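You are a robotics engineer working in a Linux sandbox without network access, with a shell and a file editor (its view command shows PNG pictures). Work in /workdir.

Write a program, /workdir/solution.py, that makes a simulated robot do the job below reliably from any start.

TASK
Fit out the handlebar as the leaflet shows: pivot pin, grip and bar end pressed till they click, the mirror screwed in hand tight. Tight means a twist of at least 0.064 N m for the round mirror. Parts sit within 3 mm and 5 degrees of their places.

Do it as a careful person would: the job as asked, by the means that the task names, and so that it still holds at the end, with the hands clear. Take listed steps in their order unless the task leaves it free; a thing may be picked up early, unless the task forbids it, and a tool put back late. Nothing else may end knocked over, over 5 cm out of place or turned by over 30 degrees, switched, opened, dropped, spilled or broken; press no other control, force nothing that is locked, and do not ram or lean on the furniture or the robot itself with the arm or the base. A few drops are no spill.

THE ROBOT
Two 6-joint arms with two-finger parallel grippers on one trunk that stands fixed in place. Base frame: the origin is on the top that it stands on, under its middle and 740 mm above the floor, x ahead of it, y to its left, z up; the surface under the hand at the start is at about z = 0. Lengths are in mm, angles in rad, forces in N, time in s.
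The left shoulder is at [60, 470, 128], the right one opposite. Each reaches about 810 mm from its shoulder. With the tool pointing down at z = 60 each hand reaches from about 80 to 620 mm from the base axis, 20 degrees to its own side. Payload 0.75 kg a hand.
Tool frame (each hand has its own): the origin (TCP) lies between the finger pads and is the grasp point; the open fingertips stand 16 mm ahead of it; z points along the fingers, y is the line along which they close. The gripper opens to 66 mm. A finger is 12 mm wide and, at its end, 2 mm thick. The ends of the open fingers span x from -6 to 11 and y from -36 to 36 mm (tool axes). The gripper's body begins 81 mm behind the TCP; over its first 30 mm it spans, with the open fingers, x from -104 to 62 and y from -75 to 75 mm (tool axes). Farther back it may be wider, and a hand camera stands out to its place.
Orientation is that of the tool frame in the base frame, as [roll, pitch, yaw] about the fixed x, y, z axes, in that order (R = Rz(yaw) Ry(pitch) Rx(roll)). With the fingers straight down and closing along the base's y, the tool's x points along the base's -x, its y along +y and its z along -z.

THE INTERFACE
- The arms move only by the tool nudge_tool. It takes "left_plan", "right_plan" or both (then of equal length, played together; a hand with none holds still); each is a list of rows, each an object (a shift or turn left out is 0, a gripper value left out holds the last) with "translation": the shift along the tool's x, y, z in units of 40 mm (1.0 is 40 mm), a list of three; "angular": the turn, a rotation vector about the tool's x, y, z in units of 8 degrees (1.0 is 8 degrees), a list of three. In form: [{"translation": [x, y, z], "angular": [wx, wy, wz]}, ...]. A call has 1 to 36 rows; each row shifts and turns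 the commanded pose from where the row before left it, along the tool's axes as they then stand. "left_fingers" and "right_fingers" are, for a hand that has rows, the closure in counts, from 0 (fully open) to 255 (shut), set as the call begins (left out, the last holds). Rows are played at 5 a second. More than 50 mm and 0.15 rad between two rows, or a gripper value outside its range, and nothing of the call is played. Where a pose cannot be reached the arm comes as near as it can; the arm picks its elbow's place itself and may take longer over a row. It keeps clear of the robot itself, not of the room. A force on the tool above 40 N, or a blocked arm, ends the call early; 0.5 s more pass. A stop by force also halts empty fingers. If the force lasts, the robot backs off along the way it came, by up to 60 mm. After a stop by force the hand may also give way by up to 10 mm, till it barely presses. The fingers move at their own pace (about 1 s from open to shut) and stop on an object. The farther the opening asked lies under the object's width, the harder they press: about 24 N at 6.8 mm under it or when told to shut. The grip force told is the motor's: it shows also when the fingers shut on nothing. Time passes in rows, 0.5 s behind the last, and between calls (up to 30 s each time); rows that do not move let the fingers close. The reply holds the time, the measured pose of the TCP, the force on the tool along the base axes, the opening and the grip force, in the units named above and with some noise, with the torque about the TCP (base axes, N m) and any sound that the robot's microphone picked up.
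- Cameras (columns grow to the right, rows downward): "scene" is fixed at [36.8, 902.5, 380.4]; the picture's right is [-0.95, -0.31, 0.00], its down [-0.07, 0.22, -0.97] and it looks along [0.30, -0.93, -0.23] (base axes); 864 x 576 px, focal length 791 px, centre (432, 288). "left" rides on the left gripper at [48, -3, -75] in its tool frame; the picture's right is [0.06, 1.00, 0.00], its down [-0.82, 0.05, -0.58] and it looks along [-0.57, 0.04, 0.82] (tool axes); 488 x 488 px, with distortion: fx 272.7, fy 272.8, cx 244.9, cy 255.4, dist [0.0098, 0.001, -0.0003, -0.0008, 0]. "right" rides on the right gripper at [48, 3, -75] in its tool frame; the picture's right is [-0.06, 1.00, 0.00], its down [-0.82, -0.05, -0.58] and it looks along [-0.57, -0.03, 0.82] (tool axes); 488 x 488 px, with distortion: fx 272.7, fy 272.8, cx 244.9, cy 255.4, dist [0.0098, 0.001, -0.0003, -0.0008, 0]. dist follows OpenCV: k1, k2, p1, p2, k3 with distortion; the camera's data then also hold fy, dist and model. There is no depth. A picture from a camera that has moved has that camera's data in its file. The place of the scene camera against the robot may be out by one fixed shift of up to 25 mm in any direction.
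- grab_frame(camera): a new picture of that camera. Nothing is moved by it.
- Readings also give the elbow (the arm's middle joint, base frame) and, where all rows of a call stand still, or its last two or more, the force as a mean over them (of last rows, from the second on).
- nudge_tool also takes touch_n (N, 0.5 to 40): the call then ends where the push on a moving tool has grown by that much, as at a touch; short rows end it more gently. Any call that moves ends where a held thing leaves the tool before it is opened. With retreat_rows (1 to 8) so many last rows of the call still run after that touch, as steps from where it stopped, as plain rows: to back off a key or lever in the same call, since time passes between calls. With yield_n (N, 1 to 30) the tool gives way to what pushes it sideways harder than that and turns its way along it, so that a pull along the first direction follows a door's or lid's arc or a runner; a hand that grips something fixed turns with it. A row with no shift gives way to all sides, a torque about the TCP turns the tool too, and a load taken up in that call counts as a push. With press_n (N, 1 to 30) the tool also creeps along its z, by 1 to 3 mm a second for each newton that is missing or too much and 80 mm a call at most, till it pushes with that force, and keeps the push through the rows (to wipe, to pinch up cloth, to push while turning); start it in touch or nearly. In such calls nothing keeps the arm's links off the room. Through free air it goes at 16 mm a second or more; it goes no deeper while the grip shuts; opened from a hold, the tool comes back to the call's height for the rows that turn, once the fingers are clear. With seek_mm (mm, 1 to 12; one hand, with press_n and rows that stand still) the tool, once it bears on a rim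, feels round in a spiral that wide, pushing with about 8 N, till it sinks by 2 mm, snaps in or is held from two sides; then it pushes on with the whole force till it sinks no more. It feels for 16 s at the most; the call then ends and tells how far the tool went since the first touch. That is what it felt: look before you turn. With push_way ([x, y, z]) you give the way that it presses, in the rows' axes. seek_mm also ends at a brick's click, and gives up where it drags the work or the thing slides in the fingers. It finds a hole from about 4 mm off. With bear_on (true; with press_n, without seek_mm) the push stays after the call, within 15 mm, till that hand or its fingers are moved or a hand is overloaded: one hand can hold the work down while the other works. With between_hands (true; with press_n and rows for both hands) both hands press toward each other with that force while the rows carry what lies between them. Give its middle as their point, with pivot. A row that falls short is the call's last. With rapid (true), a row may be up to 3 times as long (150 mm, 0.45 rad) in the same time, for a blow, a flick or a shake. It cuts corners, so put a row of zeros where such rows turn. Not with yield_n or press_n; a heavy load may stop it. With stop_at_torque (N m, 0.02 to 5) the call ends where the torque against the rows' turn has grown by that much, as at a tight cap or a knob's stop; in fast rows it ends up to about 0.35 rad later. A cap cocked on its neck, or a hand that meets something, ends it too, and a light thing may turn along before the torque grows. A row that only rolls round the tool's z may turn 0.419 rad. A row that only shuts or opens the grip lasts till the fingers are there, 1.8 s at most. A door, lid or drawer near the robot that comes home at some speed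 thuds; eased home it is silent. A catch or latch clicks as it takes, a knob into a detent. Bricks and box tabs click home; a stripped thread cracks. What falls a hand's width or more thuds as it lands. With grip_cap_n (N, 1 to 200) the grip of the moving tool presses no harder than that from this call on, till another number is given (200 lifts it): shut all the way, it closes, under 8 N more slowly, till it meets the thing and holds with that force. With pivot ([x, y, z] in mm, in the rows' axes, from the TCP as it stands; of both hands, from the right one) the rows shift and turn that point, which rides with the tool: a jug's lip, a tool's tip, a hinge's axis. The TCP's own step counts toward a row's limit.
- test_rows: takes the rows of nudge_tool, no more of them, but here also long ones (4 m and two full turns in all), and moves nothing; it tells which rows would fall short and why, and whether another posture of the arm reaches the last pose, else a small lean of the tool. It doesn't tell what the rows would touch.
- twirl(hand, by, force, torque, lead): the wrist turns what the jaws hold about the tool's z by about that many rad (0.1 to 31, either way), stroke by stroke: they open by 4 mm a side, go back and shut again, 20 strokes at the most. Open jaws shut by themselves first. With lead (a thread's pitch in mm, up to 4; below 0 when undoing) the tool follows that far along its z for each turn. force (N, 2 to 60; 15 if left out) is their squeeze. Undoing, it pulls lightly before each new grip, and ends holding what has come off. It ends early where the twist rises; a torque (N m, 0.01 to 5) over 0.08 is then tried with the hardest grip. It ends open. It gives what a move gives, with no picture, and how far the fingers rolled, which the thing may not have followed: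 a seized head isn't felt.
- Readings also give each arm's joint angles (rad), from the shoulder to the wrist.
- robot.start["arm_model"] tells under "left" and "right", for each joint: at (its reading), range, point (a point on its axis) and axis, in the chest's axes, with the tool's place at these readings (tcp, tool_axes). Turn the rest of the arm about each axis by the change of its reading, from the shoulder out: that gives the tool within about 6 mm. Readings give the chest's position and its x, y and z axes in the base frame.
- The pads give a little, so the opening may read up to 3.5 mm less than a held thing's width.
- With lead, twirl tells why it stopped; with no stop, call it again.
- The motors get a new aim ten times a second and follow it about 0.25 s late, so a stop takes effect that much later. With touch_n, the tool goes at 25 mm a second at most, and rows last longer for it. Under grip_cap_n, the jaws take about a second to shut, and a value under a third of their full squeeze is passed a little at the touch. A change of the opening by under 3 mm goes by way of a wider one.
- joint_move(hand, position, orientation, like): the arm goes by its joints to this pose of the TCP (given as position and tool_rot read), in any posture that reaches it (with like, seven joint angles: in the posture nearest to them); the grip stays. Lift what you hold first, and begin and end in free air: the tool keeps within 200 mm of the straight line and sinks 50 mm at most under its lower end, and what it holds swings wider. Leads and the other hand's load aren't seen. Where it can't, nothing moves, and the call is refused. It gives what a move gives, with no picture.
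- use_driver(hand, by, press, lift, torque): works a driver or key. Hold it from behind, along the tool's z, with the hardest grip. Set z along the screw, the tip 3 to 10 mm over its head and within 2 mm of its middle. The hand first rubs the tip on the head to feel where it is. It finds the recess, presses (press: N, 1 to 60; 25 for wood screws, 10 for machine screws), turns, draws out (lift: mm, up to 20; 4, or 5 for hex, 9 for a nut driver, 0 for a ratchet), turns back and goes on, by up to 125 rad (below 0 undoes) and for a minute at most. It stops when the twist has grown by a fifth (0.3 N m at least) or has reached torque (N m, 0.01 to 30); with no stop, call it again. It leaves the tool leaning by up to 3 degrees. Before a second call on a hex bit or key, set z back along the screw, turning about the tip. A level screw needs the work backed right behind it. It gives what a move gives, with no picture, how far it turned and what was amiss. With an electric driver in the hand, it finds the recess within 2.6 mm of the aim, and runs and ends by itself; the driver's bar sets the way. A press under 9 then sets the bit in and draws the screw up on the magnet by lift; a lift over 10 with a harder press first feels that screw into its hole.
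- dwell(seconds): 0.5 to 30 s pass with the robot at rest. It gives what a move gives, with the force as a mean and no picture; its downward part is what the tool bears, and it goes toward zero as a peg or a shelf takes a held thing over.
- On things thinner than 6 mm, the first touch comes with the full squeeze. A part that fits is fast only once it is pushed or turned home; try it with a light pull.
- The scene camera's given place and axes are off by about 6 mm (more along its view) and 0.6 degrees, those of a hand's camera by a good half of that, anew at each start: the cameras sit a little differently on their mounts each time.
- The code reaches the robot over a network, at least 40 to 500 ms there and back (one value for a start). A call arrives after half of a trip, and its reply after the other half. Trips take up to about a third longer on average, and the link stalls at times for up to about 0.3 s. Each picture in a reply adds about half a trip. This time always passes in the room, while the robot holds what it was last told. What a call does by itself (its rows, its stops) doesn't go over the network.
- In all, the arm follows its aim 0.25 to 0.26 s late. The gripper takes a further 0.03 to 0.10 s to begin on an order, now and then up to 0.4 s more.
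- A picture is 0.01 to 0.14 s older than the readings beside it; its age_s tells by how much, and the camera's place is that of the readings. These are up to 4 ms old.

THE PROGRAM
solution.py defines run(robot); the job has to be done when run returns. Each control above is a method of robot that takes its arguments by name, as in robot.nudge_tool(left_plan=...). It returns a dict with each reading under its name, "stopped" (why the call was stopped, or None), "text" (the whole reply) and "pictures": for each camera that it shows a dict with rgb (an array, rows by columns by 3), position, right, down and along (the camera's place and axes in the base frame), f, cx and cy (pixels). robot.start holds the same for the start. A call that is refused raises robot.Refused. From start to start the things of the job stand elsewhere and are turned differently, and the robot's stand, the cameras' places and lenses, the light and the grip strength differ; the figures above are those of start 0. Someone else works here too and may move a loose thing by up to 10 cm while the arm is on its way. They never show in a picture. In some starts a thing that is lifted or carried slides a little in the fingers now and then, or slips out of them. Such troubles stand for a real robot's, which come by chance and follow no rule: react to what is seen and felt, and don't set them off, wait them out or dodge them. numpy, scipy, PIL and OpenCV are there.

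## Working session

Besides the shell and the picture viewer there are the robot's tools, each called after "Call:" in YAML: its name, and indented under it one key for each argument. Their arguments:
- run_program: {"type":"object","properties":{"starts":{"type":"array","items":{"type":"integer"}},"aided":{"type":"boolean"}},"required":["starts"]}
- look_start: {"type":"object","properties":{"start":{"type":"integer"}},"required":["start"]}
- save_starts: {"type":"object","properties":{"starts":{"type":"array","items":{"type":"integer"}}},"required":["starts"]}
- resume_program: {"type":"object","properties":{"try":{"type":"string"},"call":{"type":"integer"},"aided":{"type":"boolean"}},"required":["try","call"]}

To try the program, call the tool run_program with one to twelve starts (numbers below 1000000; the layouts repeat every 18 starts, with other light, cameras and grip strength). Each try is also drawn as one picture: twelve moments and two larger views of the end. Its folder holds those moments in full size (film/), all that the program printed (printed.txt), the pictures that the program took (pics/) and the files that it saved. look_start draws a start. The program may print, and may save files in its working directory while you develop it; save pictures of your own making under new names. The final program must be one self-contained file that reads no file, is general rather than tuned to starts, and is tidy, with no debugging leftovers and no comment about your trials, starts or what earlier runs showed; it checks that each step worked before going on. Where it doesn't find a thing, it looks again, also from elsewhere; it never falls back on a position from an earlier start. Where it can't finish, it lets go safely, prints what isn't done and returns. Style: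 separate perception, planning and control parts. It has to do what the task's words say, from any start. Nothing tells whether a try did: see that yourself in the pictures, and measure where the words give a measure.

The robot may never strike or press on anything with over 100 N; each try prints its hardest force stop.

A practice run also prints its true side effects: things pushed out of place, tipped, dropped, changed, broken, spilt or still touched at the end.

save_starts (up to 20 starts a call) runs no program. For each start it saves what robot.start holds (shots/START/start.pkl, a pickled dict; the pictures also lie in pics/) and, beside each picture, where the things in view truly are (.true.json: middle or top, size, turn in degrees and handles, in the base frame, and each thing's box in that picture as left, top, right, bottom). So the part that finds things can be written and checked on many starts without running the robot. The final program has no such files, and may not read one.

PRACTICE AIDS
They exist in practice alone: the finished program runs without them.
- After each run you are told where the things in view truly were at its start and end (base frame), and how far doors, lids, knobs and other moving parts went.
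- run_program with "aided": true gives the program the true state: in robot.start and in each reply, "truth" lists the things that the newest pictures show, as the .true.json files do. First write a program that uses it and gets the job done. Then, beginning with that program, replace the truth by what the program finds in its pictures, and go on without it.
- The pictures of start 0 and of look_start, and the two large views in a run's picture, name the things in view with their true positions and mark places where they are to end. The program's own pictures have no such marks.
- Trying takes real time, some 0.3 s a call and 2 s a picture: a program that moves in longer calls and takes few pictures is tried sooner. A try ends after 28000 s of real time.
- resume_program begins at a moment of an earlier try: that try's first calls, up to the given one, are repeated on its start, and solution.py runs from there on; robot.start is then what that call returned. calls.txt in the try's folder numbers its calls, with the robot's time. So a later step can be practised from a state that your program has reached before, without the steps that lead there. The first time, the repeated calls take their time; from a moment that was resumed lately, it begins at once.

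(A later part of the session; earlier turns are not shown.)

```bash
cd /workdir; cat src/g_control.py; cat dev/hooks.py dev/full.py
```

```text
# ======================================================================================
# Control
# ======================================================================================

STIFFNESS = np.array([190.0, 300, 320, 70, 170, 16]) * 1000      # N mm / rad, for each joint
LANDING = 0.002                                                 # scatter of a joint that stick-slips to rest
MAX_ROWS = 36
FULL_GRIP = 200


class Setback(Exception):
    """Something did not go as meant; the step is to be looked at and tried again."""


def dead_band(side, joints):
    """The middle and the half width of the commands, less the reading, at which each joint stays put."""
    links = posture(side, joints)
    drop = jacobian(side, joints, links.tool[:3, 3] - 110 * links.tool[:3, 2])[2]
    elbow = UPPER_ARM * np.sin(joints[1] + ELBOW_OFFSET)
    upper = np.array([2.6, 1.8 - 0.019 * elbow, 0, 1.9, 3.2, 2.3])
    lower = np.array([-2.6, -25.6 + 0.015 * drop[1] - 0.072 * elbow, -12.7, -1.9, -3.6, -1.4])
    return ((upper + lower) / 2 + drop * (0, 0, 0, 0.083, 0.047, 0)) / 1000, (upper - lower) / 2000


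class Hand:
    """Moves one arm's tool to true poses, making up for sag and for the joints' friction."""

    def __init__(self, rig, side):
        self.rig, self.side, self.arm = rig, side, rig.world.arms[side]
        self.command, self.command_known = self.arm.reading, False
        self.lean = np.zeros(6)         # where in its dead band each joint's command stands, -1 to 1
        self.trim = np.zeros(6)

    @property
    def pose(self):
        return self.arm.pose

    def joints_for(self, tool):
        return solve_joints(self.side, self.arm.reading_for(tool))

    def aim(self, joints, force=(0, 0, 0)):
        """The command that brings the joints to these readings and pushes with a force there."""
        middle, half = dead_band(self.side, joints)
        push = jacobian(self.side, joints)[:3].T @ force / STIFFNESS
        return posture(self.side, joints + middle + self.trim + self.lean * half + push).tool

    def aims_along(self, path, force=(0, 0, 0)):
        aims, before = [], self.arm.joints
        for tool in path:
            joints = self.joints_for(tool)
            self.lean = np.clip(self.lean + (joints - before) / LANDING, -1, 1)
            aims.append(self.aim(joints, force))
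            before = joints
        return aims

    def rows(self, aims):
        """Relative rows that lead the command through these poses."""
        rows = []
        for aim in aims:
            step = step_between(self.command, aim)
            count = int(max(np.linalg.norm(step[:3]) / 48, np.linalg.norm(step[3:]) / 0.145)) + 1
            poses = [blend(self.command, aim, i / count) for i in range(count + 1)]
            for step in map(step_between, poses, poses[1:]):
                rows.append({"translation": (step[:3] / 40).tolist(), "angular": (step[3:] / (8 * DEG)).tolist()})
            self.command = aim
        return rows

    def lose_command(self):
        self.command, self.command_known = self.arm.reading, False
        self.lean[:] = 0

    def fix_command(self):
        """Rows are relative, so after a stop the command is set to a known pose again, in free air."""
        if not self.command_known:
            self.lean[:] = 0
            self.command, self.command_known = self.aim(self.arm.joints), True
            self.rig.call("joint_move", hand=self.side, position=self.command[:3, 3].tolist(),
                          orientation=Rotation.from_matrix(self.command[:3, :3]).as_euler("xyz").tolist(),
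                          like=list(self.rig.reply[self.side + "_joint angles"]))

    def rest(self, joints):
        """The command in the middle of the dead band, at which the arm neither creeps nor presses."""
        self.lean[:] = 0
        return self.aim(joints)

    def follow(self, path, pace=32.0, force=None, **options):
        """Runs along true poses, so many mm a row. With a force, it is still pushing at the end."""
        path = paced([self.pose, *path], pace)
        aims = self.aims_along(path, np.zeros(3) if force is None else force)
        aims.append(aims[-1])
        if force is None:
            aims.append(self.rest(self.joints_for(path[-1])))
        self.rig.play({self: aims}, **options)

    def travel(self, path):
        self.trim *= 0.5
        self.fix_command()
        self.follow(path)

    def line(self, goal, pace=12.0, **options):
        self.follow(straight_path(self.pose, goal, pace / 2), pace, **options)

    def relax(self):
        self.rig.play({self: [self.rest(self.arm.joints)]})

    def settle(self, goal, frame=None, within=0.7, turn=DEG, tries=4):
        """Brings a frame on the tool to its goal in free air, by short pulses of the fewest joints."""
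        frame = goal if frame is None else frame
        weights = np.kron(np.eye(2), frame[:3, :3].T) / np.r_[np.ones(3) * within, np.ones(3) * turn][:, None]
        for _ in range(tries):
            wanted = self.joints_for(goal) - self.arm.joints
            point = frame[:3, 3] - goal[:3, 3] + self.arm.reading[:3, 3]
            effect = weights @ jacobian(self.side, self.arm.joints, point)
            if np.abs(effect @ wanted).max() < 1:
                return True
            change = cheapest_change(effect, wanted)
            target = self.arm.joints + change
            self.lean = np.sign(change)
            self.rig.play({self: [self.aim(target)] * 2 + [self.rest(target)]})
            self.trim += np.clip(0.25 * (target - self.arm.joints), -0.001, 0.001) * (change != 0)
        return False

    def grip(self, width, cap=FULL_GRIP):
        counts = int(np.clip(round(255 * (1 - width / OPEN)), 0, 255))
        self.rig.play({self: [self.command]}, **{self.side + "_fingers": counts}, grip_cap_n=cap)


def cheapest_change(effect, wanted):
    """The joint steps that leave the least error, given that each joint that moves lands with scatter."""
    best, miss = (np.inf, None), effect @ wanted
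    for moved in itertools.product((False, True), repeat=6):
        moved, change = np.array(moved), np.zeros(6)
        if moved.any():
            change[moved] = np.linalg.lstsq(effect[:, moved], miss, rcond=None)[0]
            cost = np.sum((effect @ change - miss) ** 2) + LANDING ** 2 * np.sum(effect[:, moved] ** 2)
            best = min(best, (cost, change), key=lambda option: option[0])
    return best[1]


def paced(path, pace):
    """Poses about a pace apart along a path, closer together where it starts and ends."""
    steps = np.array(list(map(step_between, path, path[1:])))
    lengths = np.maximum(np.linalg.norm(steps[:, :3], axis=1), 200 * np.linalg.norm(steps[:, 3:], axis=1)) + 1e-6
    marks = np.cumsum(lengths)
    count = int(marks[-1] / pace) + 1
    shares = np.r_[0.5, np.ones(count - 1), 0.5] if count > 1 else np.ones(1)
    at = np.cumsum(shares) / shares.sum() * marks[-1]
    index = np.minimum(np.searchsorted(marks, at), len(marks) - 1)
    return [path[i] @ step_pose(steps[i] * (1 - (marks[i] - mark) / lengths[i])) for i, mark in zip(index, at)]


class Rig:
    """The link to the robot. Every reply goes to the world's estimate."""

    def __init__(self, robot):
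        self.robot, self.reply = robot, robot.start
        self.world = World(robot.start)
        self.hands = {side: Hand(self, side) for side in SHOULDERS}
        self.heard = ""

    def call(self, control, **arguments):
        try:
            self.reply = getattr(self.robot, control)(**arguments)
        except self.robot.Refused as refusal:
            for hand in self.hands.values():
                hand.lose_command()
            raise Setback(f"the robot refused a move ({refusal})") from refusal
        for arm in self.world.arms.values():
            arm.take(self.reply)
        self.heard += str(self.reply.get("heard") or "")
        return self.reply

    def play(self, aims, **options):
        """Leads the commands of one hand or both through their poses."""
        plans = {hand: hand.rows(poses) for hand, poses in aims.items()}
        count = max(map(len, plans.values()))
        for first in range(0, count, MAX_ROWS):
            rows = {hand.side + "_plan": (plan + [{"translation": [0, 0, 0]}] * count)[first:min(first + MAX_ROWS, count)]
                    for hand, plan in plans.items()}
            reply = self.call("nudge_tool", **rows, **options)
            if reply["stopped"] or "out of reach" in reply["text"]:
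                for hand in plans:
                    hand.lose_command()
                raise Setback(f"a move ended early ({reply['stopped'] or 'out of reach'})")

    def pictures(self, *sides):
        """New views, taken with the arms at rest and freshly read."""
        self.call("dwell", seconds=0.5)
        taken = [self.robot.grab_frame(camera=side)["pictures"][side] for side in sides]
        return {side: self.world.view(side, picture) for side, picture in zip(sides, taken)}


# ---------------- development hooks (never part of the final program) ----------------
import os, pickle, time as _time, io
np.set_printoptions(suppress=True, linewidth=200, precision=2)
_LOG = open('log.txt', 'w'); _N = [0]; _T0 = _time.time(); _TRUTH = {}
def log(*a):
    print('[%d %ds]' % (_N[0], _time.time() - _T0), *a, file=_LOG, flush=True)
def say(*a):
    print('[%d]' % _N[0], *a); log(*a)
_USUAL = tuple(a + b for a in ('left_', 'right_') for b in ('position', 'tool_rot', 'wrist_force', 'torque', 'gripper_width', 'finger_force', 'joint angles', 'elbow', 'mean force')) + ('time_s', 'chest', 'left joints allow', 'right joints allow', 'head pan', 'hardest press', 'stops so far')
class _Robot:
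    def __init__(s, robot): s._r = robot; s.start = robot.start; s.Refused = robot.Refused; _note(robot.start)
    def __getattr__(s, name):
        def f(**kw):
            r = getattr(s._r, name)(**kw); _N[0] += 1; _note(r)
            extra = [l for l in r['text'].splitlines() if not l.startswith(_USUAL) and l.strip()] if name != 'grab_frame' else []
            keys = {k: v for k, v in r.items() if not k.startswith(_USUAL) and k not in ('text', 'pictures', 'truth') and v is not None}
            if extra: say('REPLY', name, str(extra)[:200])
            if name != 'grab_frame': log('   call', name, 'L', r['left_position'], r['left_wrist_force'], r['left_gripper_width'], 'R', r['right_position'], r['right_wrist_force'], r['right_gripper_width'], 't', r['time_s'])
            return r
        return f
def _note(r):
    for t in r.get('truth') or []: _TRUTH[t['name']] = t
_NAMES = {'handlebar stub': STUB, 'lever board': LEVER_BOARD, 'grip board': GRIP_BOARD}
def put_truth(w):
    T = _TRUTH
    for n, k in _NAMES.items():
        if n in T: w.put(k, flat_pose(*T[n]['centre'][:2], T[n]['yaw'] * DEG), flat_spread(1, .5))
    for k, (b, p) in HOLDERS.items():
        if w[b].known: w.put(k, w[b].pose @ p, spread(1, .7), w[b])
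    if 'pivot pin' in T: w.put(PIN, shift(*T['pivot pin']['centre']), spread([2, 2, .7], .2))
    if 'brake lever' in T:
        t = T['brake lever']; w.put(LEVER, flat_pose(*t['centre'][:2], t['yaw'] * DEG, t['centre'][2]) @ shift(-73, -14, 0), spread([3, 3, 2], [2 + t['tilt'] * .7, 1.5 + t['tilt'] * .3, 1.5]))
    if 'handlebar leaflet' in T:
        t = T['handlebar leaflet']; w.put(LEAFLET, flat_pose(*t['centre'][:2], (t['yaw'] + 90) * DEG) @ shift(-96.5), flat_spread(3, 1))
def truth_of(*words):
    return [(t['name'], t['centre'], t.get('yaw'), t.get('tilt')) for n, t in _TRUTH.items() if any(w in n for w in words)]
os.makedirs('ov', exist_ok=True)
_view, _observe = World.view, World.observe
def _my_view(self, side, picture):
    v = _view(self, side, picture); v.tag = '%03d_%s' % (_N[0], side[0]); v.picture = picture
    v.overlay = cv2.resize((255 * (np.clip(v.rgb[..., ::-1], 0, 255) / 255) ** .75).astype('uint8'), None, fx=2, fy=2, interpolation=cv2.INTER_CUBIC); v.k = 0
    cv2.imwrite('ov/%s.jpg' % v.tag, v.overlay); _dump(v, self, side)
    return v
def _dump(v, w, side):
    pickle.dump(dict(side=side, picture={k: x for k, x in v.picture.items() if k != 'rgb'}, balance=w.arms[side].balance, mount=w.arms[side].mount,
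                     arms={s: (a.pose, a.width, a.reading) for s, a in w.arms.items()}, bodies={k.name: b.pose for k, b in w.bodies.items() if b.known}), open('ov/%s.pkl' % v.tag, 'wb'))
def _my_observe(self, view, side, kind, *a, **kw):
    rel = lambda: inverse(self.arms[side].pose) @ self[kind].pose
    before = rel(); fit = _observe(self, view, side, kind, *a, **kw)
    if fit.count:
        d = step_between(before, rel()); (kind in PARTS or kind is STUB or not fit.taken or np.abs(d[:3]).max() > 4) and log('  see', view.tag, kind.name, 'OK' if fit.taken else 'NO', 'sup %.2f n %d like %.2f' % (fit.support, fit.count, likeness(kind.shape, view, fit.pose)), 'S' * int(fit.searched), 'moved', d[:3].round(1), (d[3:] / DEG).round(1))
        self.aim(view, side, kind); e = outline(kind.shape, self[kind].pose, view, 3.0)
        colour = [(0, 255, 255), (255, 0, 255), (0, 255, 0), (0, 128, 255), (255, 255, 0)][view.k % 5] if fit.taken else (0, 0, 255); view.k += 1
        for u in (view.pixels(place(self[kind].pose, e.points)) + .5) * 2 - .5: cv2.circle(view.overlay, tuple(np.round(u * 16).astype(int)), 12, colour, -1, cv2.LINE_AA, 4)
        cv2.imwrite('ov/%s.jpg' % view.tag, view.overlay); _dump(view, self, side)
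    return fit
World.view, World.observe = _my_view, _my_observe
class _P(pickle.Pickler):
    def persistent_id(s, o):
        if isinstance(o, Kind): return ('kind', o.name)
        if isinstance(o, _Robot): return ('robot', 0)
        if isinstance(o, type) and globals().get(o.__name__) is o: return ('class', o.__name__)
def checkpoint(job, name):
    with open('ck_%s.pkl' % name, 'wb') as f: _P(f).dump((_N[0], job, {k: v for k, v in _TRUTH.items()}))
    log('checkpoint', name)
def restore(robot, run, name):
    class U(pickle.Unpickler):
        def persistent_load(s, p):
            if p[0] == 'kind': return next(k for k in globals().values() if isinstance(k, Kind) and k.name == p[1])
            return robot if p[0] == 'robot' else globals()[p[1]]
    _N[0], job, T = U(open('/workdir/runs/%s/ck_%s.pkl' % (run, name), 'rb')).load(); _TRUTH.update(T)
    for a in job.world.arms.values():
        was = a.reading; a.take(robot.start); log('restore diff', step_between(was, a.reading))
    return job
_settle = Hand.settle
def _my_settle(self, goal, point=None, *a, **kw):
    n = _N[0]; e0 = step_between(goal, self.pose); ok = _settle(self, goal, point, *a, **kw); e = step_between(goal, self.pose)
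    log('  settle', self.side, ok, _N[0] - n, 'from', e0[:3].round(1), (e0[3:] / DEG).round(1), 'to', e[:3].round(1), (e[3:] / DEG).round(1), 'trim', (self.trim * 1e3).round(1)); return ok
Hand.settle = _my_settle

_DATA = []
_play = Rig.play
def _my_play(self, aims, **o):
    try: _play(self, aims, **o)
    finally:
        for h in aims:
            if h.command_known: _DATA.append((h.side, h.command, h.arm.reading, h.arm.force, h.arm.torque))
        pickle.dump(_DATA, open('joints.pkl', 'wb'))
Rig.play = _my_play
def state(job, side, kind, note=''):
    d, a = job.offset(kind); rel = inverse(job.seat(kind)) @ job.world[kind].pose
    ang = rotation_vector(turn_between(kind.axis, rel[:3, :3] @ kind.axis)) if kind is not LEVER else rotation_vector(rel)
    arm = job.hands[side].arm
    log(note, kind.name, 'd %.1f' % d, 'aside', a.round(1), 'ang', (ang / DEG).round(1), 'F', (job.seat(kind)[:3, :3].T @ arm.force).round(0), 'w', arm.width)
def true_state(job, kind):
    n = [k for k in _TRUTH if kind.name in k]
    s = _TRUTH['handlebar stub']; S = flat_pose(*s['centre'][:2], s['yaw'] * DEG)
    for k in n: t = _TRUTH[k]; say('  TRUE', k, place(inverse(S), t['centre']).round(1), 'yaw', round(t['yaw'] - s['yaw'], 1), 'tilt', t.get('tilt'), 'stub', s['centre'], s['yaw'])
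# full run with logging
import traceback
def _wrap(cls, name, after=None):
    f = getattr(cls, name)
    def g(self, *a, **k):
        short = [x.name if isinstance(x, Kind) else x for x in a if isinstance(x, (Kind, str, int, float))]
        log('>', name, *short); t = _time.process_time()
        r = f(self, *a, **k)
        if after: after(self, r, *a, **k)
        return r
    setattr(cls, name, g)
def _st(note): return lambda self, r, side, kind, *a, **k: state(self, side, kind, note + ' %s' % (np.round(a[:2], 1) if note == 'adv' else ''))
for _n in ('survey', 'overview', 'check_stub', 'find', 'confirm', 'locate', 'park'): _wrap(Looking if _n != 'park' else Moving, _n)
for _n in ('hover', 'take', 'let_go', 'lay_down', 'arrange_stub', 'slide_stub', 'draw_back'): _wrap(Handling, _n)
for _n in ('present', 'post_observer', 'line_up', 'enter', 'drive', 'tap_ring', 'regrip_mirror', 'screw_in'): _wrap(Fitting, _n)
_wrap(Job, 'recover')
_adv, _watch, _wig, _turn = Fitting.advance, Fitting.watch, Fitting.wiggle, Fitting.turn_mirror
def _my_adv(self, side, kind, distance, force=0.0, *a, **k):
    r = _adv(self, side, kind, distance, force, *a, **k); state(self, side, kind, 'adv to %.1f f %.0f' % (distance, force)); return r
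def _my_watch(self, side, kind, *a): _watch(self, side, kind, *a); state(self, side, kind, 'watched')
def _my_wig(self, side, kind, *a): say('wiggle', kind.name); _wig(self, side, kind, *a); state(self, side, kind, 'wiggled')
def _my_turn(self, side, *a, **k):
    r = _turn(self, side, *a, **k); state(self, side, MIRROR, 'turned %s %s tz %s' % (np.round(a, 2), r, self.hands[side].arm.torque)); return r
Fitting.advance, Fitting.watch, Fitting.wiggle, Fitting.turn_mirror = _my_adv, _my_watch, _my_wig, _my_turn
_sight = sightings
def sightings(world, view, side, kind):
    r = _sight(world, view, side, kind); log('  sightings', getattr(view, 'tag', ''), kind.name, ['%.2f %s r%d' % (s.merit, s.spot[:2, 3].round(), RESTS[kind].index(s.rest)) for s in r[:3]]); return r
_attempt = Job.attempt
def _my_attempt(self, name, step):
    if name in _DONE: return True
    ok = _attempt(self, name, step); _DONE.append(name) if ok else 0; self._done = list(_DONE)
    kind = next((k for k in PARTS if name.endswith(k.name)), None)
    say('STEP', name, ok, 'sim %d s cpu %d s' % (self.rig.reply['time_s'], _time.process_time()))
    if kind and _TRUTH: true_state(self, kind)
    checkpoint(self, '%d' % len(_DONE))
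    if _STOP and name.endswith(_STOP): raise SystemExit
    return ok
Job.attempt = _my_attempt
_DONE = []; _STOP = None; _RESUME = None
_print = print
def print(*a, **k):
    _print(*a, **k)
    if not k and not str(a[0]).startswith('['): log('PRINT', *a)
def run(robot):
    robot = _Robot(robot)
    job = restore(robot, *_RESUME) if _RESUME else Job(robot)
    _DONE[:] = getattr(job, '_done', [])
    try: job.carry_out()
    except SystemExit: pass
    except Exception: say(traceback.format_exc()[-1500:])
```

```bash
cd /workdir; cat src/h_skills.py
```

```text
# ======================================================================================
# Skills: moving about, looking, taking and letting go
# ======================================================================================

FIXTURES = (GRIP_BOARD, LEVER_BOARD, STUB, LEAFLET)
UNEXPLORED = [box((100, 700), (-520, 520), (0, 190), "mat"), box((560, 700), (-340, 300), (0, 270), "mat")]
SURVEY = ((310, 290, 285, -0.6, 20), (265, 185, 260, -1.1, 10))     # x, y, z, yaw and tilt of the left hand
SEARCH_SPOTS = np.array([(x, y, 10.0) for x in (140, 320, 500) for y in range(-475, 476, 190)])


def overhead(side, x, y, z, yaw, tilt_deg):
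    """A tool pose high over the bench, given for the left hand and mirrored for the right."""
    sign = np.sign(SHOULDERS[side][1])
    return flat_pose(x, y * sign, yaw * sign, z) @ spin(EY, tilt_deg * DEG) @ DOWNWARD


def parking(side):
    return overhead(side, 300, 380, 280, -0.4, 0)


def nearer_side(point):
    return "left" if point[1] > 0 else "right"


class Moving:
    """Collision-free moves of the hands."""

    def __init__(self, robot):
        self.rig = Rig(robot)
        self.world, self.hands = self.rig.world, self.rig.hands

    def held(self, side):
        return [kind for kind in PARTS if self.world[kind].parent is self.world.arms[side]]

    def obstacles(self, side, *without):
        unexplored = [(UNEXPLORED, np.eye(4))] * (not all(self.world[kind].known for kind in FIXTURES))
        return self.world.solids((*without, *self.held(side))) + self.world.arms[OTHER[side]].solids() + unexplored

    def way_to(self, side, goal):
        hand = self.hands[side]
        balls = hand_balls(round(hand.arm.width))
        for kind in self.held(side):
            balls = with_part(balls, kind, self.world[kind].local)
        return plan_path(side, hand.pose, goal, balls, self.obstacles(side))

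    def travel(self, side, goal, make_way=True):
        """Moves a hand through free air; the other hand makes way if it has to."""
        path = self.way_to(side, goal)
        aside = not path and make_way and self.way_to(OTHER[side], parking(OTHER[side]))
        if aside:
            self.hands[OTHER[side]].travel(aside)
            path = self.way_to(side, goal)
        if not path:
            raise Setback(f"no free way for the {side} hand")
        self.hands[side].travel(path)

    def park(self, side):
        if distance_between(self.hands[side].pose, parking(side)) > 30:
            self.travel(side, parking(side))


class Looking(Moving):
    """Finding things and keeping track of them."""

    def look(self, *sides):
        """Takes pictures and refits the fixtures to them; gives the views, and whether the stub was in one."""
        views = self.rig.pictures(*sides)
        seen = {kind for kind in (STUB, LEVER_BOARD, GRIP_BOARD) for side, view in views.items()
                if self.world.observe(view, side, kind).taken}
        return views, STUB in seen

    def sees(self, kind, *sides):
        """Refits a part that lies or sits somewhere and may have moved a little; True if it is seen."""
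        return self.world.track(self.look(*sides)[0], kind, [spread(0.2, 0.2), spread(3, 4)])

    def go_to_see(self, side, points, distances, without=(), reserved=(), **options):
        """Takes a hand's camera to where it sees the points; False if there is no such place."""
        covers = [*self.world.solids((*without, STAND)), *self.world.arms[OTHER[side]].solids(), *reserved]
        goal = plan_vantage(self.world.arms[side], np.array(points), distances, [*self.obstacles(side), *reserved],
                            covers, **options)
        if goal is not None:
            self.travel(side, goal)
        return goal is not None

    def go_to_study(self, side, kind, **options):
        points = place(self.world[kind].pose, part_points(kind))
        return self.go_to_see(side, points[::len(points) // 24 + 1], (170, 200, 240), [kind], **options)

    def eye(self, side):
        arm = self.world.arms[side]
        return place(arm.pose, arm.mount[:3, 3])

    def survey(self):
        """Finds the fixtures, and has both cameras see the stub so that both arms agree on it."""
        witnesses = set()
        for spot in SURVEY:
            for side in SHOULDERS:
                self.travel(side, overhead(side, *spot))
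            views = self.rig.pictures(*SHOULDERS)
            witnesses |= {kind: recognise(self.world, views, kind) for kind in FIXTURES}[STUB]
        for spot in SEARCH_SPOTS[np.argsort(np.linalg.norm(SEARCH_SPOTS - (350, 0, 0), axis=1))]:
            if not all(self.world[kind].known for kind in FIXTURES):
                self.overview(nearer_side(spot), spot)
        if not all(self.world[kind].known for kind in FIXTURES):
            raise Setback("the stub, the boards and the leaflet were not all found")
        for side in sorted(set(SHOULDERS) - witnesses):
            self.check_stub(side)

    def overview(self, side, spot, **options):
        """Looks at a spot from high up and checks the fixtures; gives the views and what was seen."""
        if not self.go_to_see(side, [spot], (370, 330, 420), [STUB], **{"height": 75} | options):
            return {}, []
        views = self.rig.pictures(side)
        return views, [kind for kind in FIXTURES if recognise(self.world, views, kind)]

    def check_stub(self, side):
        """Sees the stub anew with one camera, also where it has been moved."""
        self.park(OTHER[side])
        eyes = []
        for _ in range(3):
            if STUB in self.overview(side, self.world[STUB].pose[:3, 3], unlike=eyes)[1]:
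                return
            eyes.append(self.eye(side))
        raise Setback("the stub is not seen")

    def find(self, kind, near):
        """Searches the bench for a part, from the nearest spots outward, from above and then aslant."""
        self.world.forget(kind)
        near = np.r_[np.clip(near[:2], BENCH[0] + 100, BENCH[1] - 100), 10]
        spots = [near, *SEARCH_SPOTS[np.argsort(np.linalg.norm(SEARCH_SPOTS - near, axis=1))]]
        decoys = []
        for height, spot in itertools.product((85, 50), spots):
            side = nearer_side(spot)
            if abs(spot[1]) < 200:
                self.park(OTHER[side])
            for view in self.overview(side, spot, height=height)[0].values():
                for sighting in sightings(self.world, view, side, kind)[:3]:
                    point = sighting.spot[:3, 3]
                    if sighting.merit > WEAK_MERIT and all(np.linalg.norm(point - decoy) > 25 for decoy in decoys):
                        if self.confirm(kind, sighting):
                            return
                        decoys.append(point)
        raise Setback(f"the {kind.name} was not found")

    def confirm(self, kind, sighting):
        """Goes close to a sighting, and adopts the part if it is there."""
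        point = sighting.spot[:3, 3] + EZ * sighting.rest.level
        side = nearer_side(point)
        self.world.put(kind, sighting.pose, spread(10, 10))
        reached = self.go_to_study(side, kind, height=75)
        self.world.forget(kind)
        if not reached:
            return False
        found = sightings(self.world, self.look(side)[0][side], side, kind)
        if found and found[0].merit >= FAIR_MERIT:
            adopt(self.world, kind, found[0])
        return self.world[kind].known

    def locate(self, side, kind):
        """Makes sure where a part lies: by a close look where it is believed to be, else by a search."""
        body, near = self.world[kind], self.last_seen[kind]
        eyes = []
        while body.known and len(eyes) < 2:
            self.world.loosen(kind, spread(1.5, 1))
            if self.go_to_study(side, kind, unlike=eyes) and self.sees(kind, side):
                return
            eyes.append(self.eye(side))
        self.find(kind, body.pose[:3, 3] if body.known else near)
        self.go_to_study(side, kind, height=45, unlike=[self.eye(side)])
        self.sees(kind, side)

    def last_seen(self):
        return {kind: self.world[HOLDERS.get(kind, [LEVER_BOARD])[0]].pose[:3, 3] for kind in PARTS}


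# How far from its seat each part first meets the stub, and where on the part that happens.
MOUTHS = {LEVER: (20.9, (2.5, -9, 0)), PIN: (22.1, (0, 0, -16.5)), RING: (126.3, (-2.5, 0, 0)),
          TUBE: (121.3, (-59.5, 0, 0)), GRIP: (114.0, (-59, 0, 0)), PLUG: (29.7, (-28, 0, 0)),
          MIRROR: (10.0, (0, 0, 0))}
STAGING = 22.0
SLIDING_FORCE = 9.0


class Handling(Looking):
    """Taking parts, letting them go, and sliding the stub."""

    def seat(self, kind):
        return self.world[STUB].pose @ kind.seat

    def offset(self, kind):
        """How far a part is from its seat along its axis, and how far its leading end is off that axis."""
        tip = np.array(MOUTHS[kind][1])
        miss = place(inverse(self.seat(kind)) @ self.world[kind].pose, tip) - tip
        return miss @ kind.axis, miss - (miss @ kind.axis) * kind.axis

    def slant(self, kind):
        """The angle between a part and its seat."""
        turn = inverse(self.seat(kind)) @ self.world[kind].pose
        if kind is LEVER:
            return np.linalg.norm(rotation_vector(turn))
        return np.arccos(np.clip(kind.axis @ turn[:3, :3] @ kind.axis, -1, 1))

    def entered(self, kind):
        distance, aside = self.offset(kind)
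        return -6 < distance < MOUTHS[kind][0] - 3.5 and np.linalg.norm(aside) < 6 and self.slant(kind) < 20 * DEG

    def way_in(self, kind):
        """The distances from the seat at which the hand has to be clear."""
        mouth = MOUTHS[kind][0]
        return (8.0 if kind is RING else 1.5), mouth, mouth + STAGING

    def hover(self, side, kind):
        """Puts the open hand over a part; gives the hold and the tool pose for it."""
        body = self.world[kind]
        for _ in range(3):
            seen = body.pose
            plan = plan_pick(side, kind, seen, self.seat(kind), self.way_in(kind),
                             self.world.solids([kind]), self.world.solids([kind]))
            if plan is None:
                raise Setback(f"no way to take the {kind.name}")
            hold, rolled = plan
            self.travel(side, rolled @ hold.tool @ shift(z=-HOVER))
            if not self.sees(kind, side):
                raise Setback(f"the {kind.name} is not where it was")
            goal = body.pose @ inverse(seen) @ rolled @ hold.tool
            if distance_between(goal, rolled @ hold.tool) < 8:
                return hold, goal
        raise Setback(f"the {kind.name} does not stay put")

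    def take(self, side, kind):
        hand = self.hands[side]
        hold, goal = self.hover(side, kind)
        other = [(shape, shift(z=FAR) @ where) for shape, where in self.world.arms[OTHER[side]].solids()]
        if clearances(side, shift(z=FAR) @ goal[None], hand_balls(OPEN), other)[0] < 15:
            self.park(OTHER[side])
        hand.grip(hold.opening)
        hand.line(goal @ shift(z=-14))
        hand.settle(goal @ shift(z=-14), within=1.2, tries=3)
        hand.line(goal, pace=6)
        hand.settle(goal, within=0.9, tries=3)
        hand.grip(0)
        if abs(hand.arm.width - hold.width + 1) > 3.5:
            self.world.loosen(kind, spread(4, 4))
            hand.grip(hold.opening)
            hand.line(goal @ shift(z=-HOVER))
            raise Setback(f"the fingers missed the {kind.name}")
        pads = shift(PAD_X, 0, 10)
        slip = step_between(goal @ pads, hand.pose @ pads) * (1, 0, 1, kind is LEVER, 1, 0)
        in_hand = inverse(hold.tool @ pads @ step_pose(slip) @ inverse(pads))
        self.world.put(kind, hand.pose @ in_hand, np.zeros((6, 6)), hand.arm)
        self.world.loosen(kind, self.slip(kind, 1.5) + spread(0.4, 0))

    def slip(self, kind, size):
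        """The covariance of a held part's sliding between the pads by about so many mm, and turning there."""
        doubt = spread([size, 0.12, size], np.array([1.5 if kind is LEVER else 0.9, 1.5, 0.6]) * size)
        return carried(doubt, shift(-PAD_X, 0, -10) @ self.world[kind].local)

    def let_go(self, side, kind, parent=None):
        """Opens the fingers a little, so that the part stays where it is."""
        hand = self.hands[side]
        hand.relax()
        self.last_seen[kind] = self.world[kind].pose[:3, 3]
        self.world.put(kind, self.world[kind].pose, spread(1.5, 2), parent)
        hand.grip(OPEN if kind is MIRROR else hand.arm.width + 14)

    def draw_back(self, side, distance=HOVER):
        hand = self.hands[side]
        hand.line(hand.pose @ shift(z=-distance), pace=10)
        hand.grip(OPEN)

    def lay_down(self, side, kind):
        hand = self.hands[side]
        goal = plan_lay_down(side, kind, self.world[kind].local, hand.arm.width, self.world.solids([kind]))
        if goal is None:
            raise Setback(f"no room to lay the {kind.name} down")
        self.travel(side, shift(z=35) @ goal)
        hand.line(goal, pace=6)
        self.let_go(side, kind)
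        self.draw_back(side)
        self.world.loosen(kind, spread(4, 4))

    def stub_spot(self):
        where = self.world[STUB].pose
        return np.r_[where[:2, 3], yaw_of(where)]

    def arrange_stub(self):
        """Slides the stub to where both arms can work on it, in as few holds as will do."""
        for _ in range(6):
            mast = rolls(PIN, 24)[:, :2, 0] * 62
            fixed = [ground_points(kind, self.world[kind].pose) for kind in (LEVER_BOARD, GRIP_BOARD, LEAFLET)]
            loose = [ground_points(kind, self.world[kind].pose) for kind in PARTS
                     if self.world[kind].known and self.world[kind].parent is None]
            spots = plan_slide(self.stub_spot(), np.vstack([mast, *fixed]), np.vstack([mast, *loose]))
            if np.linalg.norm((spots[-1] - spots[0]) / WORKING_RANGE) < 0.7:
                return
            path = [flat_pose(*spot) for spot in spots]
            solids = self.world.solids([STUB, *(kind for kind in PARTS if self.world[kind].parent is self.world[STUB])])
            for count in range(len(path), 2, -2):
                chosen = plan_two_holds(path[:count], solids)
                if chosen:
                    self.slide_stub(path[:count], chosen)
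                    break
            else:
                raise Setback("no way to hold the stub")
        raise Setback("the stub does not get to its working spot")

    def slide_stub(self, path, chosen):
        stub = self.world[STUB]
        for index, (side, hold) in enumerate(chosen.items()):
            self.travel(side, stub.pose @ hold.tool @ shift(z=-HOVER), make_way=index == 0)
        if not self.look(*chosen)[1] or distance_between(stub.pose, path[0]) > 15:
            raise Setback("the stub is not where it was")
        for side, hold in chosen.items():
            self.hands[side].line(stub.pose @ hold.tool)
            self.hands[side].settle(stub.pose @ hold.tool, within=1.5, turn=1.5 * DEG, tries=2)
        path = paced(path, 7)
        try:
            for side in chosen:
                self.hands[side].grip(0)
            aims = {}
            for side, hold in chosen.items():
                hand, tools = self.hands[side], np.array([stub.pose, *path]) @ hold.tool
                ways = np.gradient(tools[:, :3, 3], axis=0) * (1, 1, 0)
                aims[hand] = [hand.aims_along([tool], SLIDING_FORCE * way / max(np.linalg.norm(way), 3))[0]
                              for tool, way in zip(tools, ways)]
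            self.rig.play(aims)
        finally:
            post, bar = (self.hands[side].pose @ inverse(hold.tool) for side, hold in chosen.items())
            post, bar = place(post, (-121, 0, 84)), place(bar, (55, 0, BAR_Z))
            yaw = np.arctan2(*(bar - post)[1::-1])
            self.world.put(STUB, flat_pose(*post[:2], yaw) @ shift(121), flat_spread(6, 3))
            self.rig.play({hand: [hand.rest(hand.arm.joints)] for hand in self.hands.values()})
            for side in chosen:
                self.hands[side].grip(OPEN)
            for side in chosen:
                self.hands[side].line(self.hands[side].pose @ shift(z=-HOVER))
        if not self.look(*chosen)[1]:
            raise Setback("the stub is not where it was slid to")
```

```bash
cd /workdir; cat src/i_fitting.py
```

```text
# ======================================================================================
# Skills: fitting the parts
# ======================================================================================

CLICKING = (PIN, GRIP, PLUG)
PRESS_LIMITS = {LEVER: 4, PIN: 24, RING: 8, TUBE: 10, GRIP: 24, PLUG: 28}       # N
WRIST_SWING = 2.75
SCREW_GRIP, TIGHT_TWIST = 16.0, 0.2     # N and N m


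def across(kind, angle):
    """A direction square to a part's axis, in the axes of its seat."""
    return rotation(kind.axis * angle) @ np.roll(kind.axis, 1)


class Fitting(Handling):
    """Bringing a held part to its seat."""

    def tool_at(self, side, kind, distance, aside=(0, 0, 0)):
        target = self.seat(kind) @ shift(*kind.axis * distance + aside)
        return tool_for(kind, target, self.world[kind].local, self.hands[side].pose)

    def push(self, kind, force):
        return -force * self.seat(kind)[:3, :3] @ kind.axis

    def advance(self, side, kind, distance, force=0.0, aside=(0, 0, 0), pace=4.0):
        """Moves a held part along its axis, pushing with a force; gives how far from its seat it got."""
        self.hands[side].line(self.tool_at(side, kind, distance, aside), pace, force=self.push(kind, force))
        return self.offset(kind)[0]

    def watch(self, side, kind, slip=0.3):
        """Refits a held part with both cameras, allowing for more and more slip."""
        views = self.look(OTHER[side], side)[0]
        if not self.world.track(views, kind, [self.slip(kind, size) for size in (slip, 4, 12)]):
            raise Setback(f"the {kind.name} is not seen in the hand")

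    def post_observer(self, side, kind):
        """Puts the free hand's camera where it sees a part go in, clear of the working hand."""
        hand, (mouth, tip) = self.hands[side], MOUTHS[kind]
        around = np.vstack([np.eye(3), -np.eye(3)]) * 14
        points = place(self.seat(kind), tip + kind.axis * (mouth + 12) + around)
        tools = [self.tool_at(side, kind, distance) for distance in np.linspace(0, mouth, int(mouth / 50) + 2)]
        tools.append(tools[0] @ shift(z=-HOVER))
        stroke = [solid for tool in tools for solid in arm_solids(side, tool, hand.arm.width + 14)]
        if kind is MIRROR:
            stroke += [(SWEPT_HAND, tools[0]), (SWEPT_HAND, tools[-1])]
        if not self.go_to_see(OTHER[side], points, (130, 160, 200, 250), [kind], stroke, height=25,
                              unlike=[self.eye(side)]):
            self.park(OTHER[side])

    def present(self, side, kind):
        """Brings a held part before its seat, where the cameras of both hands see it."""
        hand = self.hands[side]
        for _ in range(3):
            in_hand = self.world[kind].local
            plan = plan_mating(side, kind, self.seat(kind), in_hand, self.way_in(kind), hand.arm.width + 8,
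                               self.world.solids([kind]), least=-2.5)
            if plan is None:
                self.lay_down(side, kind)
                raise Setback(f"the {kind.name} cannot be fitted as it is held")
            goal = plan[0] @ shift(*kind.axis * self.way_in(kind)[2]) @ inverse(in_hand)
            self.travel(side, goal @ spin(EZ, (kind is MIRROR) * (-WRIST_SWING - hand.joints_for(goal)[5])))
            self.post_observer(side, kind)
            self.watch(side, kind, 1.5)
            if distance_between(in_hand, self.world[kind].local) < 25:
                return

    def line_up(self, side, kind, aside):
        """Sets the part's leading end a little before the mouth, that far off the axis."""
        hand, (mouth, tip) = self.hands[side], MOUTHS[kind]
        for _ in range(3):
            far = self.offset(kind)[0] > mouth + 12 or np.linalg.norm(self.offset(kind)[1] - aside) > 3
            goal = self.tool_at(side, kind, mouth + (9 if far else 3), aside)
            if distance_between(hand.pose, goal) > 4:
                hand.line(goal, pace=6)
            if not far:
                hand.settle(goal, self.seat(kind) @ shift(*tip + kind.axis * mouth), 0.55 + kind.axis)
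            self.watch(side, kind)
            if not far and np.linalg.norm(self.offset(kind)[1] - aside) < 0.9:
                return

    def wiggle(self, side, kind, aside):
        """Feels round for the mouth under a light push."""
        distance = self.offset(kind)[0] - 1
        angles = np.linspace(0, 5 * np.pi, 22)
        path = [self.tool_at(side, kind, distance, aside + across(kind, angle) * (1 + angle / (10 if kind is LEVER else 5))) for angle in angles]
        hand = self.hands[side]
        self.rig.play({hand: hand.aims_along([*path, self.tool_at(side, kind, distance)], self.push(kind, 2.5))})

    def enter(self, side, kind):
        """Gets the part's leading end in, by tries round the spot where the mouth is seen."""
        mouth = MOUTHS[kind][0]
        for attempt in range(5):
            aside = across(kind, attempt * np.pi / 2) * 1.4 * (attempt > 0)
            self.line_up(side, kind, aside)
            if self.advance(side, kind, mouth - 5, 1.5, aside) > mouth - 3.5:
                self.wiggle(side, kind, aside)
                self.advance(side, kind, mouth - 6, 2.5)
            self.watch(side, kind, 1)
            if self.entered(kind):
                return
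            self.advance(side, kind, mouth + 5)
        raise Setback(f"the {kind.name} does not go in")

    def drive(self, side, kind):
        """Pushes an entered part home, harder wherever it sticks, till it clicks or stops."""
        end, force = self.way_in(kind)[0] if kind is RING else 0, 2.0
        distance = self.offset(kind)[0]
        while force <= PRESS_LIMITS[kind] and distance > -6:
            stride = 3 if force > 4 else 16 if distance > 45 else 7
            goal = max(distance - stride, end - 0.5)
            before, distance = distance, self.advance(side, kind, goal, force, pace=stride / 2)
            if "snap" in self.rig.heard or kind not in CLICKING and distance < end + 0.8:
                return
            if before - distance < 1:
                force += 2 if kind is LEVER else 4
            elif distance > 6:
                force = max(force - 2, 2)

    def tap_ring(self, side):
        """Pushes the ring the last of its way with the fingers narrowed to either side of the bar."""
        hand, seat, width = self.hands[side], self.seat(RING), 27
        back = inverse(seat)
        fingers = place(back @ hand.pose, hand_balls(width)[:, :3])
        lead = fingers[np.linalg.norm(fingers[:, 1:], axis=1) < 18.5, 0].min() - 2.5
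        start = hand.pose
        before, home = (seat @ shift(distance - lead) @ back @ start for distance in (self.offset(RING)[0] + 7, -0.5))
        hand.line(before, pace=6)
        hand.grip(width)
        hand.line(home, pace=3, force=self.push(RING, 2.5))
        hand.line(seat @ shift(6) @ back @ home, pace=6)
        hand.grip(50)
        self.world.put(RING, seat @ shift(1), spread([2.5, 1, 1], 2), self.world[STUB])

    def turn_mirror(self, side, angle, force=0.0):
        """Turns the held mirror clockwise about the boss, a little at a time; True once it is tight."""
        hand, seat = self.hands[side], self.seat(MIRROR)
        start, width = self.tool_at(side, MIRROR, self.offset(MIRROR)[0]), hand.arm.width
        marks = np.linspace(0, angle, int(angle / (0.3 if self.offset(MIRROR)[0] < 1.3 else 0.8)) + 2)
        for first, last in zip(marks, marks[1:]):
            hand.follow([seat @ spin(EZ, -turn) @ inverse(seat) @ start for turn in np.linspace(first, last, 5)],
                        pace=28, force=self.push(MIRROR, force))
            if abs(hand.arm.torque[2]) > TIGHT_TWIST or hand.arm.width > width + 2:
                return True
        return False

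    def regrip_mirror(self, side):
        """Lets the mirror stand, turns the wrist back over it and takes it again."""
        hand, body = self.hands[side], self.world[MIRROR]
        self.let_go(side, MIRROR, self.world[STUB])
        over = shift(z=HOVER)
        hold = min(holds(MIRROR), key=lambda hold: abs(hand.joints_for(body.pose @ hold.tool)[5] + 1.3))
        above = over @ hand.pose
        hand.follow([*straight_path(hand.pose, above),
                     *joint_path(side, solve_joints(side, np.array([above, over @ body.pose @ hold.tool])))], pace=28)
        self.stand_mirror()
        if not (self.sees(MIRROR, OTHER[side], side) and self.entered(MIRROR)):
            raise Setback("the mirror does not stand in the boss")
        hand.line(body.pose @ hold.tool)
        hand.grip(0, SCREW_GRIP)
        if abs(hand.arm.width - hold.width) > 3.5:
            raise Setback("the fingers missed the mirror")
        self.world.put(MIRROR, body.pose, spread(1, 1), hand.arm)

    def stand_mirror(self):
        """Takes the mirror to be upright in the boss, as deep and turned as far as it was last known."""
        seat = self.seat(MIRROR)
        turn = spin(EZ, yaw_of(inverse(seat) @ self.world[MIRROR].pose))
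        self.world.put(MIRROR, seat @ shift(z=self.offset(MIRROR)[0]) @ turn, spread([0.5, 0.5, 1.2], [1, 1, 5]),
                       self.world[STUB])

    def screw_in(self, side):
        hand = self.hands[side]
        for stroke in range(16):
            if self.turn_mirror(side, WRIST_SWING - hand.arm.joints[5], 0 if stroke else 3):
                self.rig.heard += "tight"
                return
            self.regrip_mirror(side)
        raise Setback("the mirror does not get tight")


# ======================================================================================
# The job
# ======================================================================================

WORKERS = {LEVER: "left", PIN: "left", RING: "right", TUBE: "right", GRIP: "right", PLUG: "right", MIRROR: "left"}
TRIES = 6


class Job(Fitting):
    def __init__(self, robot):
        super().__init__(robot)
        self.fast = set()       # the parts that have clicked or are tight

    def find_loose_parts(self):
        for kind in (LEVER, PIN):
            if not self.world[kind].known:
                self.find(kind, self.last_seen[kind])

    def prepare_stub(self):
        self.arrange_stub()

    def fitted(self, kind):
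        distance, aside = self.offset(kind)
        placed = abs(distance) < 2.2 and np.linalg.norm(aside) < 2.5 and self.slant(kind) < 5 * DEG
        return kind in self.fast and self.entered(kind) or placed and kind not in (*CLICKING, MIRROR)

    def fit(self, kind):
        side, hand = WORKERS[kind], self.hands[WORKERS[kind]]
        if not self.held(side):
            self.locate(side, kind)
            if self.fitted(kind):
                return
            self.take(side, kind)
            if not self.entered(kind):
                hand.line(shift(z=35) @ hand.pose, pace=8)
        self.rig.heard = ""
        if not self.entered(kind):
            self.present(side, kind)
            self.enter(side, kind)
        if kind is MIRROR:
            self.screw_in(side)
        else:
            self.drive(side, kind)
            self.watch(side, kind, 1)
            if not self.entered(kind):
                raise Setback(f"the {kind.name} has gone astray")
        if "snap" in self.rig.heard or "tight" in self.rig.heard:
            self.fast.add(kind)
        self.let_go(side, kind, self.world[STUB])
        if kind is RING:
            self.tap_ring(side)
        self.draw_back(side)
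        self.world.loosen(kind, spread(2 * kind.axis, 0))
        if not (self.sees(kind, OTHER[side], side) and self.fitted(kind)):
            raise Setback(f"the {kind.name} is not home")

    def recover(self):
        """Brings the hands and the belief back into a state from which a step can start again."""
        self.rig.call("dwell", seconds=1.5)
        for side, hand in self.hands.items():
            for kind in self.held(side):
                if hand.arm.width < 0.5 * holds(kind)[0].width:
                    self.last_seen[kind] = self.world[kind].pose[:3, 3]
                    self.world.forget(kind)
                elif not self.entered(kind):
                    self.advance(side, kind, self.way_in(kind)[2]) if self.near_seat(kind) else hand.relax()
            if not self.held(side) and hand.arm.width < OPEN - 3:
                hand.grip(hand.arm.width + 10)
                self.draw_back(side, 25)

    def near_seat(self, kind):
        distance, aside = self.offset(kind)
        return -6 < distance < self.way_in(kind)[2] and np.linalg.norm(aside) < 10

    def attempt(self, name, step):
        for tried in range(TRIES):
            try:
                if tried:
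                    self.recover()
                step()
                return True
            except Setback as setback:
                print(f"{name}: {setback}")
        return False

    def clear_hands(self):
        for side in SHOULDERS:
            for kind in self.held(side):
                if self.entered(kind):
                    self.let_go(side, kind, self.world[STUB])
                    self.draw_back(side)
                else:
                    self.lay_down(side, kind)
            self.park(side)

    def carry_out(self):
        steps = [("find the stub and the boards", self.survey), ("find the loose parts", self.find_loose_parts),
                 ("turn the stub to the arms", self.prepare_stub)]
        steps += [(f"fit the {kind.name}", functools.partial(self.fit, kind)) for kind in PARTS]
        while steps and self.attempt(*steps[0]):
            steps.pop(0)
        if not self.attempt("clear the hands", self.clear_hands):
            steps.append(("clear the hands", None))
        print("Not done: " + "; ".join(name for name, _ in steps) if steps else "The handlebar is fitted out.")


def run(robot):
    Job(robot).carry_out()
```

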